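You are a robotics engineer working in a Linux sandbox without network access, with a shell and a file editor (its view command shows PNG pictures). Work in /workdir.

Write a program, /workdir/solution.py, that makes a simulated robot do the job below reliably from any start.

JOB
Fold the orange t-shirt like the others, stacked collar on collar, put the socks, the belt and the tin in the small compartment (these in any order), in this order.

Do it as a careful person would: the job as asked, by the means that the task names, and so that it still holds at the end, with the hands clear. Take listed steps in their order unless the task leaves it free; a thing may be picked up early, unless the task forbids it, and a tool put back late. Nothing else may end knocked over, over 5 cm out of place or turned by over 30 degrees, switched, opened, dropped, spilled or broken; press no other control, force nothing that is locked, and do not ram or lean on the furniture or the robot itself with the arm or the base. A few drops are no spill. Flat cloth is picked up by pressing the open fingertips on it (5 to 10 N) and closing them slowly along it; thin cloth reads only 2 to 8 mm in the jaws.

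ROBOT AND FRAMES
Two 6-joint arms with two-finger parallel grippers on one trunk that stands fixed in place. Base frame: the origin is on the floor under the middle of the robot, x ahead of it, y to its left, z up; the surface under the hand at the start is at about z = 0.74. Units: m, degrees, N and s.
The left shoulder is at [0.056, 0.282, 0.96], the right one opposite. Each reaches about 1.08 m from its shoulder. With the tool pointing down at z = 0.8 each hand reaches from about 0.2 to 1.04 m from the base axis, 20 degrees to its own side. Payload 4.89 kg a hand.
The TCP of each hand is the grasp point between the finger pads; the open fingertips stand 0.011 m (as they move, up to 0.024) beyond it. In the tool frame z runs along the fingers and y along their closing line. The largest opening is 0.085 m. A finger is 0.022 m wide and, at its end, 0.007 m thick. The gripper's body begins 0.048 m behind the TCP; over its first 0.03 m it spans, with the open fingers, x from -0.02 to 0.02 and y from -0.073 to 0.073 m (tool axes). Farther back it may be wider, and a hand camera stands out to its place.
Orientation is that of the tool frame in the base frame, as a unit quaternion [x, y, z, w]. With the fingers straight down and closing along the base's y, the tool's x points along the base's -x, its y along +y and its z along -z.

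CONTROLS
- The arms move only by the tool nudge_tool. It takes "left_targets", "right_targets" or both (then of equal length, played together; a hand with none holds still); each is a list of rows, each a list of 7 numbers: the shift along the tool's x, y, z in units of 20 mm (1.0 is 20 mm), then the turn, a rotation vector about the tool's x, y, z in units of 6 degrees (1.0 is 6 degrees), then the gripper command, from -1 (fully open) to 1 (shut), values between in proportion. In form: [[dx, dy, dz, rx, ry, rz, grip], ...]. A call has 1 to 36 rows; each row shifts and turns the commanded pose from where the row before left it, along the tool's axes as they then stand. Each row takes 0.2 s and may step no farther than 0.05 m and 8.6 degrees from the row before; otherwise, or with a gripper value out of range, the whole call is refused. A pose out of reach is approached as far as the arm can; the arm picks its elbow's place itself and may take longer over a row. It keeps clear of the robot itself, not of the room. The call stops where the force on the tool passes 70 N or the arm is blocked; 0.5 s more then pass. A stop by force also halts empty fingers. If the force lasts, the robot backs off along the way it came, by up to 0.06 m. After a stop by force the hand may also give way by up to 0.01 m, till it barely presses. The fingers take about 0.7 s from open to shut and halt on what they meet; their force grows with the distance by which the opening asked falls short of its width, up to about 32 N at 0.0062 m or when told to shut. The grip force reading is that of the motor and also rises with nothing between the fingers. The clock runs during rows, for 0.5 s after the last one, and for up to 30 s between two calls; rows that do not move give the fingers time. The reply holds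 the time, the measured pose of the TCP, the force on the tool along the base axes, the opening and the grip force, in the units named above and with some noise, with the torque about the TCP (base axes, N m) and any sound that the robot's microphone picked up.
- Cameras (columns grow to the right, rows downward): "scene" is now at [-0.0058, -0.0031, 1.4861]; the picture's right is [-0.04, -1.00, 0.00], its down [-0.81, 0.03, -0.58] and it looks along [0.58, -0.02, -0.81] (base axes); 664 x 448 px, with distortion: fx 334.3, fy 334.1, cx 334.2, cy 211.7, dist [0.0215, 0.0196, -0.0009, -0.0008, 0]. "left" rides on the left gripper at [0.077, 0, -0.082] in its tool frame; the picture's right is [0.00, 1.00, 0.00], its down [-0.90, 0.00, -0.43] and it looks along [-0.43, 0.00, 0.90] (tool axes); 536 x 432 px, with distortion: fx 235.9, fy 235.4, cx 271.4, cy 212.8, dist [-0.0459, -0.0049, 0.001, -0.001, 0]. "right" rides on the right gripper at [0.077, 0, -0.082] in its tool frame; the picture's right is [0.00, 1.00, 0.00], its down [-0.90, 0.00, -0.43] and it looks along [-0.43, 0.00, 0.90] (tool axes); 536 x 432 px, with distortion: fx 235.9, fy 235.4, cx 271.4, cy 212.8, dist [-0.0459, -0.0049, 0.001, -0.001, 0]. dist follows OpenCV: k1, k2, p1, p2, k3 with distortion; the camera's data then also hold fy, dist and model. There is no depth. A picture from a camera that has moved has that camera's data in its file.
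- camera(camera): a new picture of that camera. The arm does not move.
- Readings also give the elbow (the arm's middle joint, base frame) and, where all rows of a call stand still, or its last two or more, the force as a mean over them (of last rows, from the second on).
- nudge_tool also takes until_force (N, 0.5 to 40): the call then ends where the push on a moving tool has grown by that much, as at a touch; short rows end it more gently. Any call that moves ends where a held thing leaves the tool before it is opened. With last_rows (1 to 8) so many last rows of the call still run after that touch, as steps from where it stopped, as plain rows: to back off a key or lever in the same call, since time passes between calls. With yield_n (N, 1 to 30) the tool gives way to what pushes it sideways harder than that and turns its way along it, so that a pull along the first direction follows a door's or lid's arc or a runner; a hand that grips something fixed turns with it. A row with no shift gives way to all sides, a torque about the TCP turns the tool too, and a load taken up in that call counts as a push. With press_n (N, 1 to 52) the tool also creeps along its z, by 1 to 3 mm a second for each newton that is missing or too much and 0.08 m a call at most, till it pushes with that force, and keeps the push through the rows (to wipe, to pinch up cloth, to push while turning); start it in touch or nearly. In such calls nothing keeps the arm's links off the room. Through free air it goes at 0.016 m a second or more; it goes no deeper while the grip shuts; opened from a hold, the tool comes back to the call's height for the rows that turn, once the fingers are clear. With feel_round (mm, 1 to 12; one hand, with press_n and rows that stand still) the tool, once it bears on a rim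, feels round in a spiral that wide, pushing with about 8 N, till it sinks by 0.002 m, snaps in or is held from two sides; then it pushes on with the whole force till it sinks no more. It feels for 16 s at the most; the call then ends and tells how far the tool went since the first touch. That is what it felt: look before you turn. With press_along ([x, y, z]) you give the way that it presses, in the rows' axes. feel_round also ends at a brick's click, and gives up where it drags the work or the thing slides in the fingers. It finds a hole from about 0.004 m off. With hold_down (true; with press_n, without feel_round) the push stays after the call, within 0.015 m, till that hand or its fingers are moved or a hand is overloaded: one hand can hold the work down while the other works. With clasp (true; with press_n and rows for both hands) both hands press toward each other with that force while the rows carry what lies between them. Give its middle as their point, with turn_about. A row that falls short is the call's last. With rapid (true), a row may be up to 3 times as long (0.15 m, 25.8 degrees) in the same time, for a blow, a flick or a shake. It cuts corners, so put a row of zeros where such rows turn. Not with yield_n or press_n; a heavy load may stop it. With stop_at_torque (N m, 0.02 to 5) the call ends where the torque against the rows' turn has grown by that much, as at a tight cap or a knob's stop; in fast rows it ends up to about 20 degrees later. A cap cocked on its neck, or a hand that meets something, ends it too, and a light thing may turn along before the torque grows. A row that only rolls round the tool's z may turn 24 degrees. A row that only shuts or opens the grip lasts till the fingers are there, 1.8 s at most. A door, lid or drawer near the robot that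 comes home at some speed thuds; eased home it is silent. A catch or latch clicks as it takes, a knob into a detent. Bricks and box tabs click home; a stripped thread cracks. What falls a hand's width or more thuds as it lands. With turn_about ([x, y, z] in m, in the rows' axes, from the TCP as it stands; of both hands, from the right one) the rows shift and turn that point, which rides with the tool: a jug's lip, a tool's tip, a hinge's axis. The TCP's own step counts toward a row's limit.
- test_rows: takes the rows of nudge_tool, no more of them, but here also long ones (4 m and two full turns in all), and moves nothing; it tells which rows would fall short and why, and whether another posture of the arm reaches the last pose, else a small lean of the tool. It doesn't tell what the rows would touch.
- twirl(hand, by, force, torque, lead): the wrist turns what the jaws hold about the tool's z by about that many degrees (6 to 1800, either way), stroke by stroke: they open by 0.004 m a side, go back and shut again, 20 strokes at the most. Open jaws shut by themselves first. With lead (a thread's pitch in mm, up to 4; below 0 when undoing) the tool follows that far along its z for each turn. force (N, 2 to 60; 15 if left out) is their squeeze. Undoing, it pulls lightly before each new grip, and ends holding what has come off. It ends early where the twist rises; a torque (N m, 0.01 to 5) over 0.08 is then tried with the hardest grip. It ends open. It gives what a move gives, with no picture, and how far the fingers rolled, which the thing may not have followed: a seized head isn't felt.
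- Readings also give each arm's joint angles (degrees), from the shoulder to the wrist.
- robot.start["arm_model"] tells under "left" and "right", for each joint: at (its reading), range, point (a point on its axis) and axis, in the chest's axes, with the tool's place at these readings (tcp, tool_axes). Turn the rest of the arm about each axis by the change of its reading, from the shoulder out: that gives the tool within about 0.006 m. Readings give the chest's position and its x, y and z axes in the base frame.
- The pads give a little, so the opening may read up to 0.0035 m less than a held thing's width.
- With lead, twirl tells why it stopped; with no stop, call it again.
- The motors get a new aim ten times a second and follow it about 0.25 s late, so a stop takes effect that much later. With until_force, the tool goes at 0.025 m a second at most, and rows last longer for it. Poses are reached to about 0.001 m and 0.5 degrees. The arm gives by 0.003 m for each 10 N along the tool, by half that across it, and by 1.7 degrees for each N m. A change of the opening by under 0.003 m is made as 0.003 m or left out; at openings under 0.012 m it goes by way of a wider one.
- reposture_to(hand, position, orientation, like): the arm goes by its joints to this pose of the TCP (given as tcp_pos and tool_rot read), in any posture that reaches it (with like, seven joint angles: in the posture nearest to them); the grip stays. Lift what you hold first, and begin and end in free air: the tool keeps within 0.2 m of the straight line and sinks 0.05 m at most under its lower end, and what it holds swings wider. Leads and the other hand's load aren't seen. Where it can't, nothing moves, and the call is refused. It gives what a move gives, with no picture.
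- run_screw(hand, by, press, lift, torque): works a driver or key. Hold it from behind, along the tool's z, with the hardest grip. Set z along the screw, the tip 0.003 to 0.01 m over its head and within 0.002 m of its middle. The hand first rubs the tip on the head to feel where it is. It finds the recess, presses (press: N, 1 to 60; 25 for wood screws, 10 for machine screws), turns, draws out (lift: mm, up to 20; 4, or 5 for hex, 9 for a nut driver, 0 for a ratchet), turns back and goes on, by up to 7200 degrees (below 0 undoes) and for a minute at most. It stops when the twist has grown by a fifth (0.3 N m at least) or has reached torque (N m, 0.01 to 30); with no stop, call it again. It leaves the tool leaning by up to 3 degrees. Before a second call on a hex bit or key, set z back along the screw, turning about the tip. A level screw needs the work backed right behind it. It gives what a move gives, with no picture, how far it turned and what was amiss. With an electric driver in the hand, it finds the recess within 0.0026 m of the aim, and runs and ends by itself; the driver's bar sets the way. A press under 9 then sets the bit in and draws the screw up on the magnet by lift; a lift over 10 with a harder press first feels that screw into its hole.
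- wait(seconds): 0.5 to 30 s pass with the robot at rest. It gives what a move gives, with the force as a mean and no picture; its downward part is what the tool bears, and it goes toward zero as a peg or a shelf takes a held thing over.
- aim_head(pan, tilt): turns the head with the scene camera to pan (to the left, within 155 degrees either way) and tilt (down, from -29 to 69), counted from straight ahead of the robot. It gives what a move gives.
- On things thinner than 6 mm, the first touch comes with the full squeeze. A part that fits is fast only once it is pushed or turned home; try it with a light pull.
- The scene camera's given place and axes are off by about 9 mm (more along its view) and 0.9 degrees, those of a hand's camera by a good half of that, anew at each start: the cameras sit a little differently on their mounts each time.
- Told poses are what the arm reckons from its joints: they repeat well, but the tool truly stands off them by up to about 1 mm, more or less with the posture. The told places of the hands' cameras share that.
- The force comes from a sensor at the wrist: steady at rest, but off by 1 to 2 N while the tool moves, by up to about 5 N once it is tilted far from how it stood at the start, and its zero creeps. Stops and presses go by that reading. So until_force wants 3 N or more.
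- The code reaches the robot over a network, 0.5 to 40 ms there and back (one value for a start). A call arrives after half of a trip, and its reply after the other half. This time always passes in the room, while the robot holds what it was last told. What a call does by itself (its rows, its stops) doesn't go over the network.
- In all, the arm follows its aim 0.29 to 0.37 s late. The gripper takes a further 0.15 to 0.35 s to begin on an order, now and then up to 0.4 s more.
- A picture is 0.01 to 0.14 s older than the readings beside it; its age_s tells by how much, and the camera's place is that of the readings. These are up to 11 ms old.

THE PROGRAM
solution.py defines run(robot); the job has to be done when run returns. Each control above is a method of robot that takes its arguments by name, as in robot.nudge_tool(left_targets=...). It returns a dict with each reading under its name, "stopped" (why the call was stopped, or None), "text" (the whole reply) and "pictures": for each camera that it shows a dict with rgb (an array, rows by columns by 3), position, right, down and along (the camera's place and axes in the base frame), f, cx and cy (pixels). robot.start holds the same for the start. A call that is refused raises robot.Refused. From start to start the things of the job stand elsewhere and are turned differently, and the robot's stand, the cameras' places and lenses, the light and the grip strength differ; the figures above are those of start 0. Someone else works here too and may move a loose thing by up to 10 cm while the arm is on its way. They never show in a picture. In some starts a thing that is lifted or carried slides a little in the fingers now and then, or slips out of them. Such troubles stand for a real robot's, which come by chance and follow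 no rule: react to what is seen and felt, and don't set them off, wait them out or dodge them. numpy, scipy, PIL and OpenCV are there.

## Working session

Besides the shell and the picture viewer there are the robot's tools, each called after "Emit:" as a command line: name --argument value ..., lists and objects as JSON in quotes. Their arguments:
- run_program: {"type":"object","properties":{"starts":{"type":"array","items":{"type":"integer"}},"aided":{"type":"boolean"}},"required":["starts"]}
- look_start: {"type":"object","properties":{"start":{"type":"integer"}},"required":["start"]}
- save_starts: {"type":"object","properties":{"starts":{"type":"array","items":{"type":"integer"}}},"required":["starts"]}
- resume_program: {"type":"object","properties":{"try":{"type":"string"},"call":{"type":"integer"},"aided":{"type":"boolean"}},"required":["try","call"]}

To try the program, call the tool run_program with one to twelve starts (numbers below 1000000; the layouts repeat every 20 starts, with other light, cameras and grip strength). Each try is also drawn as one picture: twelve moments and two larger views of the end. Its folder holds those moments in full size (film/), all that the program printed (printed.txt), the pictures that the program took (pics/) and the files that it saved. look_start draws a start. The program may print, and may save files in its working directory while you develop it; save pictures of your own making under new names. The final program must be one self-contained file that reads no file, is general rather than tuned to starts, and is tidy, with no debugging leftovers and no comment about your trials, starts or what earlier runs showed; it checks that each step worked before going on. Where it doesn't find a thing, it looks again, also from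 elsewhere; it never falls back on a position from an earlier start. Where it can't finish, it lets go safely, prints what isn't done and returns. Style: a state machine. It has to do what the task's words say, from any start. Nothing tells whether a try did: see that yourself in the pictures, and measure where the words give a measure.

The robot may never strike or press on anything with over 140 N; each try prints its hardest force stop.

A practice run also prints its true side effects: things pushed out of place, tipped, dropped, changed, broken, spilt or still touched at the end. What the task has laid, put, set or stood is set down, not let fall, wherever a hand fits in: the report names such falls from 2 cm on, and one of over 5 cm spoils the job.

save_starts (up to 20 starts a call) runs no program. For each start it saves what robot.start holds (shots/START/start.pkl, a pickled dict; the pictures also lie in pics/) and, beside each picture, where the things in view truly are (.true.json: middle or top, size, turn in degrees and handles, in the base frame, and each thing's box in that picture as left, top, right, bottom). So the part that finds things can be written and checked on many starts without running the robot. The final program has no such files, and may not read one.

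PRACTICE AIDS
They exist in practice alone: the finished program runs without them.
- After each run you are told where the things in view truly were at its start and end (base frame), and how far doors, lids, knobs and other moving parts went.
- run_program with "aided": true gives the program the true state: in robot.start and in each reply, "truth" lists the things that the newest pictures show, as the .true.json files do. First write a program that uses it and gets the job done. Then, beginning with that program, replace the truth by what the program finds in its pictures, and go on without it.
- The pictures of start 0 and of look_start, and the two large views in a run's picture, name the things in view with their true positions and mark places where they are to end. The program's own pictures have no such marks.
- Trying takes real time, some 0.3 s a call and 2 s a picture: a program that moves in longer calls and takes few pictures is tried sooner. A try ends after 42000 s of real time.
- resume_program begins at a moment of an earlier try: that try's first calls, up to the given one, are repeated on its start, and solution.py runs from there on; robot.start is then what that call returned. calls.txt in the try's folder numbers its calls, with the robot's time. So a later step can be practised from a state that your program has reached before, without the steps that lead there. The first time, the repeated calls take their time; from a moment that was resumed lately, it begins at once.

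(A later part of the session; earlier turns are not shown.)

```bash
cd /workdir/dev; cat cloth.py bot2.py e5.py
```

```text
# ---------------------------------------------------------------- the shirt

class Shirt:
    """The orange shirt as it lies: its outline, and the sun and the sea of its print where they show."""

    def __init__(self, views, centre, allowed, z=TABLE + 0.003, reach=0.42):
        self.grid = grid = Grid(centre, (reach, reach), 0.002)
        plans = [v.plan(grid, z) for v in views]
        self.image, seen = mosaic(views, grid, z)
        seen &= allowed(grid.xy)
        core = largest(opened(is_orange(self.image) & seen, 2))
        self.found = core.sum() * grid.cell ** 2 > 0.008
        if not self.found:
            return
        shares = []
        for image, valid in plans:
            red, blue = tint(image, 0.6)
            level = np.median((red - blue)[core & valid]) if (core & valid).sum() > 300 else np.nan
            shares.append(np.where(valid & (level > 0.5), (red - blue) / level, np.nan))
        known = ~np.isnan(shares).all(0)
        whole = np.all([ndimage.binary_fill_holes(closed(np.isnan(s) | (s > 0.38), 1) & seen) for s in shares], 0)
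        self.mask = ndimage.binary_fill_holes(largest(opened(whole & known, 2)))
        self.cut = (grown(self.mask, 2) & ~np.any([valid for _, valid in plans], 0)).any()
        self.area = self.mask.sum() * grid.cell ** 2
        self.centre = grid.xy[self.mask].mean(0)
        ring = outline(grid, self.mask)
        walk = np.r_[0, np.cumsum(norm(np.diff(ring, axis=0)))]
        ring = np.stack([np.interp(np.arange(0, walk[-1], 0.002), walk, c) for c in ring.T], 1)
        self.ring = ndimage.gaussian_filter1d(ring, 1.0, axis=0, mode="wrap")
        red, blue = tint(self.image, 0.7)
        near = closed(self.mask, 15)
        self.sun, self.sea = (self.patch(m & near) for m in (is_yellow(self.image), blue - red > 0.3))

    def patch(self, mask):
        points = self.grid.xy[largest(opened(mask, 1))]
        return points if len(points) * self.grid.cell ** 2 > 0.0004 else None

    def covers(self, xy):
        return self.grid.read(np.float32(self.mask), xy) > 0.5

    def corners(self, span=12, least=40):
        """Indices of the outline's convex corners, and the turn (degrees) at each point of it."""
        ahead, behind = np.roll(self.ring, -span, 0) - self.ring, self.ring - np.roll(self.ring, span, 0)
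        turn = np.degrees(np.arctan2(behind[:, 0] * ahead[:, 1] - behind[:, 1] * ahead[:, 0], (ahead * behind).sum(1)))
        return np.flatnonzero((turn == ndimage.maximum_filter1d(turn, span + 1, mode="wrap")) & (turn > least)), turn

    def stretch(self, start, stop):
        return self.ring[np.arange(start, stop) % len(self.ring)]

    def hem(self):
        """The hem's two corners, the left one first as seen from the hem toward the collar, or None."""
        picks, turn = self.corners()
        best, least = None, 1.0
        for i in picks:
            for j in picks:
                a, b = self.ring[i], self.ring[j]
                width = norm(b - a)
                if not 0.24 < width < 0.345:
                    continue
                axes = turned(heading(b - a))
                edge = (self.stretch(i, i + (j - i) % len(self.ring)) - a) @ axes
                first, second = (self.stretch(i - 70, i) - a) @ axes, (self.stretch(j, j + 70) - b) @ axes
                cost = np.abs(edge[:, 1]).mean() / 0.04 + abs(width - 0.305) / 0.2
                cost += (np.abs(first[:, 0]).mean() + np.abs(second[:, 0]).mean()) / 0.08
                if self.sun is not None:
                    across, up = (self.sun.mean(0) - (a + b) / 2) @ axes
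                    cost += abs(across) / 0.2 + max(0.0, 0.22 - up) / 0.06
                if cost < least:
                    best, least = (i, j), cost
        return None if best is None else np.array([self.tip(k) for k in best])

    def tip(self, k):
        """A corner as the meeting of the edges beside it."""
        sides = self.stretch(k - 28, k - 5), self.stretch(k + 6, k + 29)
        normals = np.array([np.linalg.eigh(np.cov(s.T))[1][:, 0] for s in sides])
        if abs(np.linalg.det(normals)) < 0.6:
            return self.ring[k]
        point = np.linalg.solve(normals, [n @ s.mean(0) for n, s in zip(normals, sides)])
        return point if norm(point - self.ring[k]) < 0.012 else self.ring[k]

    def ends(self):
        """Pairs of corners that stick out, those farthest apart first; each with the way it points."""
        picks, turn = self.corners(10, 35)
        ways = {k: self.ring[k] - (self.stretch(k - 14, k - 13)[0] + self.stretch(k + 14, k + 15)[0]) / 2 for k in picks}
        pairs = sorted(((i, j) for i in picks for j in picks if i < j),
                       key=lambda p: -norm(self.ring[p[0]] - self.ring[p[1]]))
        return [[(self.ring[k], ways[k] / norm(ways[k])) for k in pair] for pair in pairs]

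    def reach(self, start, way):
        """How far the cloth extends from a point within it."""
        steps = np.arange(0, 0.5, 0.001)
        inside = self.grid.read(ndimage.gaussian_filter(np.float32(self.mask), 1.0), start + steps[:, None] * way)
        return crossing(steps, inside, 0.5) or 0.0

    def neck(self, yaw):
        """The middle of the top edge, found by the symmetry of the collar and the shoulders."""
        sun, axes = self.sun.mean(0), turned(yaw)
        u, v = ((self.ring - sun) @ axes).T
        lanes = np.arange(-0.11, 0.1101, 0.002)
        top = np.array([u[np.abs(v - lane) < 0.002].max(initial=0.0) for lane in lanes])
        offsets = np.arange(-0.07, 0.0701, 0.002)
        costs = []
        for shift in np.arange(-0.03, 0.0301, 0.001):
            odd = np.interp(shift + offsets, lanes, top) - np.interp(shift - offsets, lanes, top)
            slope = odd @ offsets / (offsets @ offsets)
            costs.append((np.mean((odd - slope * offsets) ** 2) + (0.1 * shift) ** 2, shift))
        shift = min(costs)[1]
        return sun + axes @ [top[np.abs(lanes - shift) < 0.012].mean(), shift]

TABLE = 0.74
LOG = open("log.txt", "a")
def say(*a):
    print(*a, file=LOG, flush=True)

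class Bot:
    def __init__(s, robot):
        s.robot = robot; s.r = robot.start; s.n = 0; s.t0 = time.time()
        s.gap = {h: 0.0 if s.width(h) < 0.015 else s.width(h) for h in HANDS}
    def width(s, h): return s.r[h + "_grip_width"]
    def force(s, h): return np.array(s.r[h + "_wrist_force"], float)
    def frame(s, h): return np.array(s.r[h + "_tcp_pos"], float), Rotation.from_quat(s.r[h + "_tool_rot"]).as_matrix()
    def at(s, h):
        tcp, axes = s.frame(h); z = axes[:, 2]
        lean = z[:2] / max(norm(z[:2]), 1e-9) * np.degrees(np.arccos(np.clip(-z[2], -1, 1)))
        upright = Rotation.from_rotvec([-lean[1], lean[0], 0], degrees=True).apply(-axes[:, 0])
        tip = tcp + TIP * z
        return ARMS[h].unwound(pose(tip, tip[2], heading(upright), lean, s.gap[h]))
    def log(s, tag):
        say(f"[{s.n:3d} t={s.r['time_s']:.1f} real={time.time()-s.t0:.0f}] {tag} stop={s.r.get('stopped')}", *[f"| {h[0]} {np.round(s.at(h)[:3],3)} {np.round(s.at(h)[3:6])} F{np.round(s.force(h),1)} w={s.width(h)*1000:.1f}" for h in HANDS])
    def call(s, name, **kw):
        r = getattr(s.robot, name)(**kw); s.n += 1
        if "left_tcp_pos" in r: s.r = r
        return r
    def shot(s, *cams):
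        for c in cams: s.call("camera", camera=c)
    def play(s, rows, tag="", **kw):
        n = len(next(iter(rows.values())))
        full = {h: rows[h] if h in rows else np.repeat([s.at(h)], n, 0) for h in HANDS}
        m = f"slack {min(ARMS[h].slack(full[h]).min() for h in rows):.3f} clear {clearance(full['left'], full['right']).min():.3f}"
        for i in range(0, n, 36):
            args = {}
            for h, q in rows.items():
                q = np.array(q[i:i + 36]); p, R = frames(q); p0, R0 = s.frame(h)
                p0 = p0 - R0[:, 2] * 0.0003 * max(0.0, -s.force(h) @ R0[:, 2] - 2) * -1
                P = np.vstack([p0, p]); Q = np.concatenate([[R0], R])
                shift = np.einsum("nij,ni->nj", Q[:-1], np.diff(P, axis=0)) / 0.02
                turn = Rotation.from_matrix(Q[:-1].transpose(0, 2, 1) @ Q[1:]).as_rotvec(degrees=True) / 6
                args[h + "_targets"] = np.c_[shift, turn, np.clip(1 - 2 * q[:, 6] / FULL, -1, 1)].tolist()
                s.gap[h] = q[-1, 6]
            s.call("nudge_tool", **args, **kw)
            off = max(norm(s.at(h)[:3] - rows[h][i:i + 36][-1][:3]) for h in rows)
            s.log(f"{tag} n={n} {m} off={off:.3f}")
            if s.r.get("stopped") or off > 0.02: raise RuntimeError(f"{tag}: {s.r.get('stopped')} off {off:.3f}")
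    def go(s, ways, tag="go", step=0.045, turn=7.5, **kw):
        s.play(stepped({h: [s.at(h)] + list(w) for h, w in ways.items()}, step, turn), tag, **kw)
    def fast(s, ways, tag="fast"):
        s.go(ways, tag, 0.07, 16, rapid=True)
    def truth(s, name="orange t-shirt"):
        t = [x for x in s.r.get("truth") or [] if x["name"] == name]
        return max(t, key=lambda x: x.get("centre", [0, 0, 0])[2]) if t else None

def rot(axis, deg):
    return Rotation.from_rotvec(UP * deg, degrees=True).as_matrix()

def tell(b, tag):
    t = b.truth()
    say("TRUTH", tag, t and {k: t[k] for k in t if k != "name"})
    return t

def dz(q, h, xy=(0, 0), gap=None):
    q = q + pose(xy, h, 0)
    if gap is not None: q[6] = gap
    return q

def spot(h, xy, yaw, gap, z=TABLE):
    return ARMS[h].leaning(ARMS[h].unwound(pose(xy, z, yaw, gap=gap)), unit(yaw))

def ok(h, q):
    r = ARMS[h].leaning(q, unit(0)) if h == "left" and q[1] > 0.2 else q
    return ARMS[h].leaning(r)

def pinch(b, spots, quick, thick=0.002, via=None):
    b.fast({h: ([via[h]] if via else []) + [dz(q, 0.09)] for h, q in spots.items()}, "over")
    b.go({h: [dz(q, thick + 0.02), dz(q, thick + 0.004)] for h, q in spots.items()}, "near")
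    rows = {}
    for h, q in spots.items():
        side = unit(q[3]) * 0.001
        r = [dz(q, thick + 0.001), dz(q, thick - 0.001), dz(q, thick - 0.001)]
        if quick: r += [dz(q, thick - 0.001, gap=0.0)]
        else: r += [dz(q, thick - 0.001, side * (i % 2), q[6] * (1 - i / 4)) for i in range(1, 5)] + [dz(q, thick - 0.001, gap=0.0)]
        rows[h] = np.array(r)
    b.play(rows, "pinch", press_n=6)

def release(b, away, w=0.03, keep=1.0):
    rows = {}
    for h, d in away.items():
        q = b.at(h); d = np.array(d)
        rows[h] = np.array([dz(q, 0, gap=w)] + [ok(h, dz(q, a, d * c, w) * [1, 1, 1, 1, k, k, 1]) for a, c, k in ((0.004, 0.004, 1), (0.015, 0.015, 1), (0.045, 0.03, keep), (0.085, 0.03, keep * keep))])
    b.go({h: list(r) for h, r in rows.items()}, "release")

def look(b, c, tag, yaw=0, gap=0.13, z=1.04):
    c = np.array([min(max(c[0] - 0.06, 0.33), 0.55), c[1]])
    b.fast({h: [ok(h, pose(c + [0, SIDE[h] * gap], z, yaw * -SIDE[h], gap=FULL))] for h in HANDS}, "view")
    b.shot("left", "right", "scene")
    return tell(b, tag)

def own(t): return np.array(t["own_corners"])[:, :2]

def run(robot):
    import os
    st = int(os.getcwd().split("start")[-1])
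    #        quick, side pinch, end tilt, height, drag, half, half pinch
    V = {8: (0, "along", 0, 0.15, 0.01, "H1", "edge"), 28: (1, "along", 35, 0.15, 0.01, "H2", "edge"), 48: (1, "edge", 0, 0.15, 0.01, "H1", "along"),
         5: (0, "edge", 35, 0.15, 0.01, "H2", "edge"), 25: (1, "along", 35, 0.17, 0.025, "H1", "along"), 11: (0, "along", 50, 0.14, 0.0, "H1", "edge"),
         0: (0, "along", 35, 0.15, 0.01, "H2", "side"), 3: (1, "edge", 20, 0.17, 0.025, "H2", "edge"),
         14: (0, "along", 35, 0.15, 0.01, "H1", "along"), 34: (1, "along", 20, 0.15, 0.0, "H2", "edge"), 17: (1, "edge", 35, 0.14, 0.01, "H1", "edge"), 19: (0, "along", 20, 0.16, 0.02, "H2", "side")}
    quick, style, tilt, H, drag, half, hstyle = V[st]
    say("variant", V[st])
    b = Bot(robot)
    D = true_room(b); pile = b.truth("folded t-shirt")
    t = tell(b, "start"); c = np.array(t["centre"])[:2]
    S = own(t)[2:]; good = S[1][1] > S[0][1]
    S = sorted(S, key=lambda p: -p[1])
    # ---- first hang
    spots = {}
    for h, p in zip(HANDS, S):
        u = (p - c) / norm(p - c)
        spots[h] = spot(h, p - u * 0.008, nearest(heading(u) - 90, 0, 180), 0.036)
    pinch(b, spots, quick, 0.004)
    s, a, c1 = place(D, sym([[-0.18, 0.18], [0.08, 0.17], [0.10, 0.21], [0.14, 0.21]]), range(-20, 31, 10) if good else (85, 90, 95), c[0] + 0.08)
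    say("lay1", s, a, c1)
    d = unit(a); e = unit(a + 90)
    at = lambda h, u, z, w=0.185: ok(h, pose(c1 + d * u + SIDE[h] * e * w, TABLE + z, a))
    b.go({h: [dz(b.at(h), 0.05), at(h, -0.16, 0.33), at(h, -0.16, 0.33)] for h in HANDS}, "lift1")
    b.shot("scene"); tell(b, "hang1")
    b.go({h: [at(h, -0.15, 0.29, 0.19), at(h, 0.13, 0.015, 0.19)] for h in HANDS}, "lay1")
    release(b, {h: SIDE[h] * e for h in HANDS}, 0.04)
    t = look(b, c1, "laid1", gap=0.15)
    # ---- second hang, by the hem
    P = own(t); phi = nearest(heading(P[0] - P[1]), 90); e = unit(phi); mid = (P[0] + P[1]) / 2; n = unit(phi - 90)
    say("phi2", phi, "hem", norm(P[0] - P[1]))
    if not -25 < phi < 205 or norm(P[0] - P[1]) < 0.24: return
    spots = {h: spot(h, p + n * 0.010 - SIDE[h] * e * 0.014, phi - 90 - SIDE[h] * 90, 0.036) for h, p in zip(HANDS, P)}
    gap = norm(spots["left"][:2] - spots["right"][:2]) / 2
    pinch(b, spots, quick)
    s, a, c2 = place(D, sym([[0.22, 0.06], [0.19, 0.155], [0.15, 0.19], [0.05, 0.19], [0.04, 0.16], [-0.24, 0.165]]), range(-15, 31, 5), c[0] + 0.06)
    say("lay2", s, a, c2)
    d = unit(a); e2 = unit(a + 90); hem = c2 - d * 0.19; g2 = 0.14
    def at(h, m, ph, z, g=g2, lean=0): return ok(h, pose(m + SIDE[h] * unit(ph) * g, TABLE + z, ph - 90 - SIDE[h] * 90, d * lean))
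    top = hem + d * 0.43
    b.go({h: [dz(b.at(h), 0.04)] + [at(h, mid + (top - mid) * k, phi + (a + 90 - phi) * k, 0.04 + 0.41 * k ** 0.6, gap + (g2 - gap) * k, 25 * k) for k in (0.33, 0.67, 1, 1, 1)] for h in HANDS}, "lift2")
    b.shot("scene"); tell(b, "hang2")
    b.go({h: [at(h, hem + d * 0.41, a + 90, 0.39, lean=25), at(h, hem + d * 0.05, a + 90, 0.04, lean=15), at(h, hem, a + 90, 0.01, lean=10)] for h in HANDS}, "lay2")
    release(b, {h: -d * 0.5 for h in HANDS})
    t = look(b, c2, "laid2")
    # ---- side folds
    HALF = 0.088
    P = own(t); neck = np.array(t["neck"][:2]); mid = (P[0] + P[1]) / 2
    a = heading(neck - mid); d = unit(a); e = unit(a + 90)
    say("shape", np.round((P - neck) @ turned(a), 3).tolist())
    if norm(neck - mid) < 0.38 or norm(P[0] - P[1]) < 0.29: return
    for side in (1, -1):
        o = e * side; neck = np.array(t["neck"][:2]); P = own(t)
        hem = P[0 if side > 0 else 1] - o * (0.159 - HALF)
        a = heading(neck + o * HALF - hem); d = unit(a); o = unit(a + 90) * side
        if style == "along": pts = (neck + o * HALF - d * 0.024, hem + d * 0.014); yaws = (a, a)
        else: pts = (neck + o * HALF - d * 0.018, hem + d * 0.012); yaws = None
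        far, nearh = ("left", "right") if a > -5 else ("right", "left")
        spots = {h: spot(h, p, a if yaws else a - SIDE[h] * 90, 0.036) for h, p in zip((far, nearh), pts)}
        pinch(b, spots, quick)
        ways = {}
        for h, q in spots.items():
            q = dz(q, 0, gap=0.0); pull = d * (0.002 if h == far else -0.002); g = 0.016 if style == "along" else 0.0
            dr = drag if side > 0 else drag * 0.3
            w = [dz(q, 0.03, -o * (g + 0.012) + pull), dz(q, H * 0.6, -o * (g + H * 0.42) + pull), dz(q, H, -o * (g + H * 0.8) + pull), dz(q, H, -o * (g + H * 0.8) + pull), dz(q, H, -o * (g + H * 0.8) + pull),
                 dz(q, H * 0.5, -o * (g + H * 0.35) + pull), dz(q, 0.03, -o * (g + 0.012 - dr) + pull), dz(q, 0.012, -o * (g - dr) + pull)]
            for i, k in ((5, 0.4), (6, 0.8), (7, 1.0)): w[i][4:6] -= o * tilt * k
            ways[h] = [ok(h, x) for x in w]
        b.go({h: w[:5] for h, w in ways.items()}, "ridge", step=0.035)
        b.shot("scene", "left", "right"); tell(b, "ridge")
        b.go({h: w[5:] for h, w in ways.items()}, "under", step=0.035)
        release(b, {h: o for h in HANDS}, 0.028, 0.7)
        t = look(b, neck - d * 0.2, f"side{side}")
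    # ---- half fold into the box
    neck = np.array(t["neck"][:2]); pc = np.array(pile["centre"][:2]); pa = nearest(pile["yaw"] + 90, 0, 180); pd = unit(pa); pe = unit(pa + 90); top = 0.786 - TABLE
    C = np.array(t["corners"])[:, :2]; v = (C - neck) @ e
    say("strip", np.round((C - neck) @ turned(a), 3).tolist())
    if half == "H1":
        if hstyle == "edge": g, yaw = HALF - 0.008, lambda h: 0
        else: g, yaw = HALF - 0.014, lambda h: -SIDE[h] * 90
        spots = {h: spot(h, neck - d * 0.212 + SIDE[h] * e * g, a + yaw(h), 0.04) for h in HANDS}
        pinch(b, spots, quick, 0.005)
        g = HALF - 0.012 if hstyle == "edge" else g
        at = lambda h, u, z, lean=0: ok(h, pose(pc + pd * u + SIDE[h] * pe * g, TABLE + top + z, pa + yaw(h), pd * lean))
        b.go({h: [dz(spots[h], 0.25, gap=0.0), at(h, 0.13, 0.24), at(h, 0.13, 0.24), at(h, 0.13, 0.24)] for h in HANDS}, "carry", step=0.04)
        b.shot("scene", "left", "right"); tell(b, "carry")
        ln = -22 if pc[0] < 0.46 else 15
        u = -0.112 + (0.018 if hstyle == "along" else 0.005)
        b.go({h: [at(h, 0.115, 0.2), at(h, u + 0.02, 0.04, ln * 0.8), at(h, u, 0.016, ln)] for h in HANDS}, "put", step=0.03)
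        b.shot("scene"); tell(b, "put")
        release(b, {h: -pd * 0.5 for h in HANDS}, 0.03)
    else:
        if hstyle == "edge": g, yaw, u0 = 0.07, lambda h: -SIDE[h] * 90, 0.018
        else: g, yaw, u0 = HALF - 0.01, lambda h: 0, 0.03
        spots = {h: spot(h, neck - d * u0 + SIDE[h] * e * g, a + yaw(h), 0.044 if hstyle == "edge" else 0.036) for h in HANDS}
        pinch(b, spots, quick, 0.005)
        g = g if hstyle == "edge" else g - 0.003
        at = lambda h, u, z, lean=0: ok(h, pose(pc + pd * u + SIDE[h] * pe * g, TABLE + top + z, pa + yaw(h), pd * lean))
        b.go({h: [ok(h, dz(spots[h], 0.25, -d * 0.15, 0.0)), ok(h, dz(spots[h], 0.46, -d * 0.25, 0.0)), at(h, 0.095, 0.42), at(h, 0.095, 0.42), at(h, 0.095, 0.42)] for h in HANDS}, "carry", step=0.04)
        b.shot("scene", "left", "right"); tell(b, "carry")
        b.go({h: [at(h, 0.085, 0.375), at(h, -0.09, 0.19)] for h in HANDS}, "z1", step=0.03)
        b.shot("scene"); tell(b, "z1")
        b.go({h: [at(h, -0.05, 0.16), at(h, 0.03, 0.10, -10), at(h, 0.07, 0.04, -20), at(h, 0.082, 0.022, -25)] for h in HANDS}, "z2", step=0.03)
        release(b, {h: pd * 0.5 for h in HANDS}, 0.03)
    look(b, pc - [0, 0.05], "end", gap=0.11)
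```

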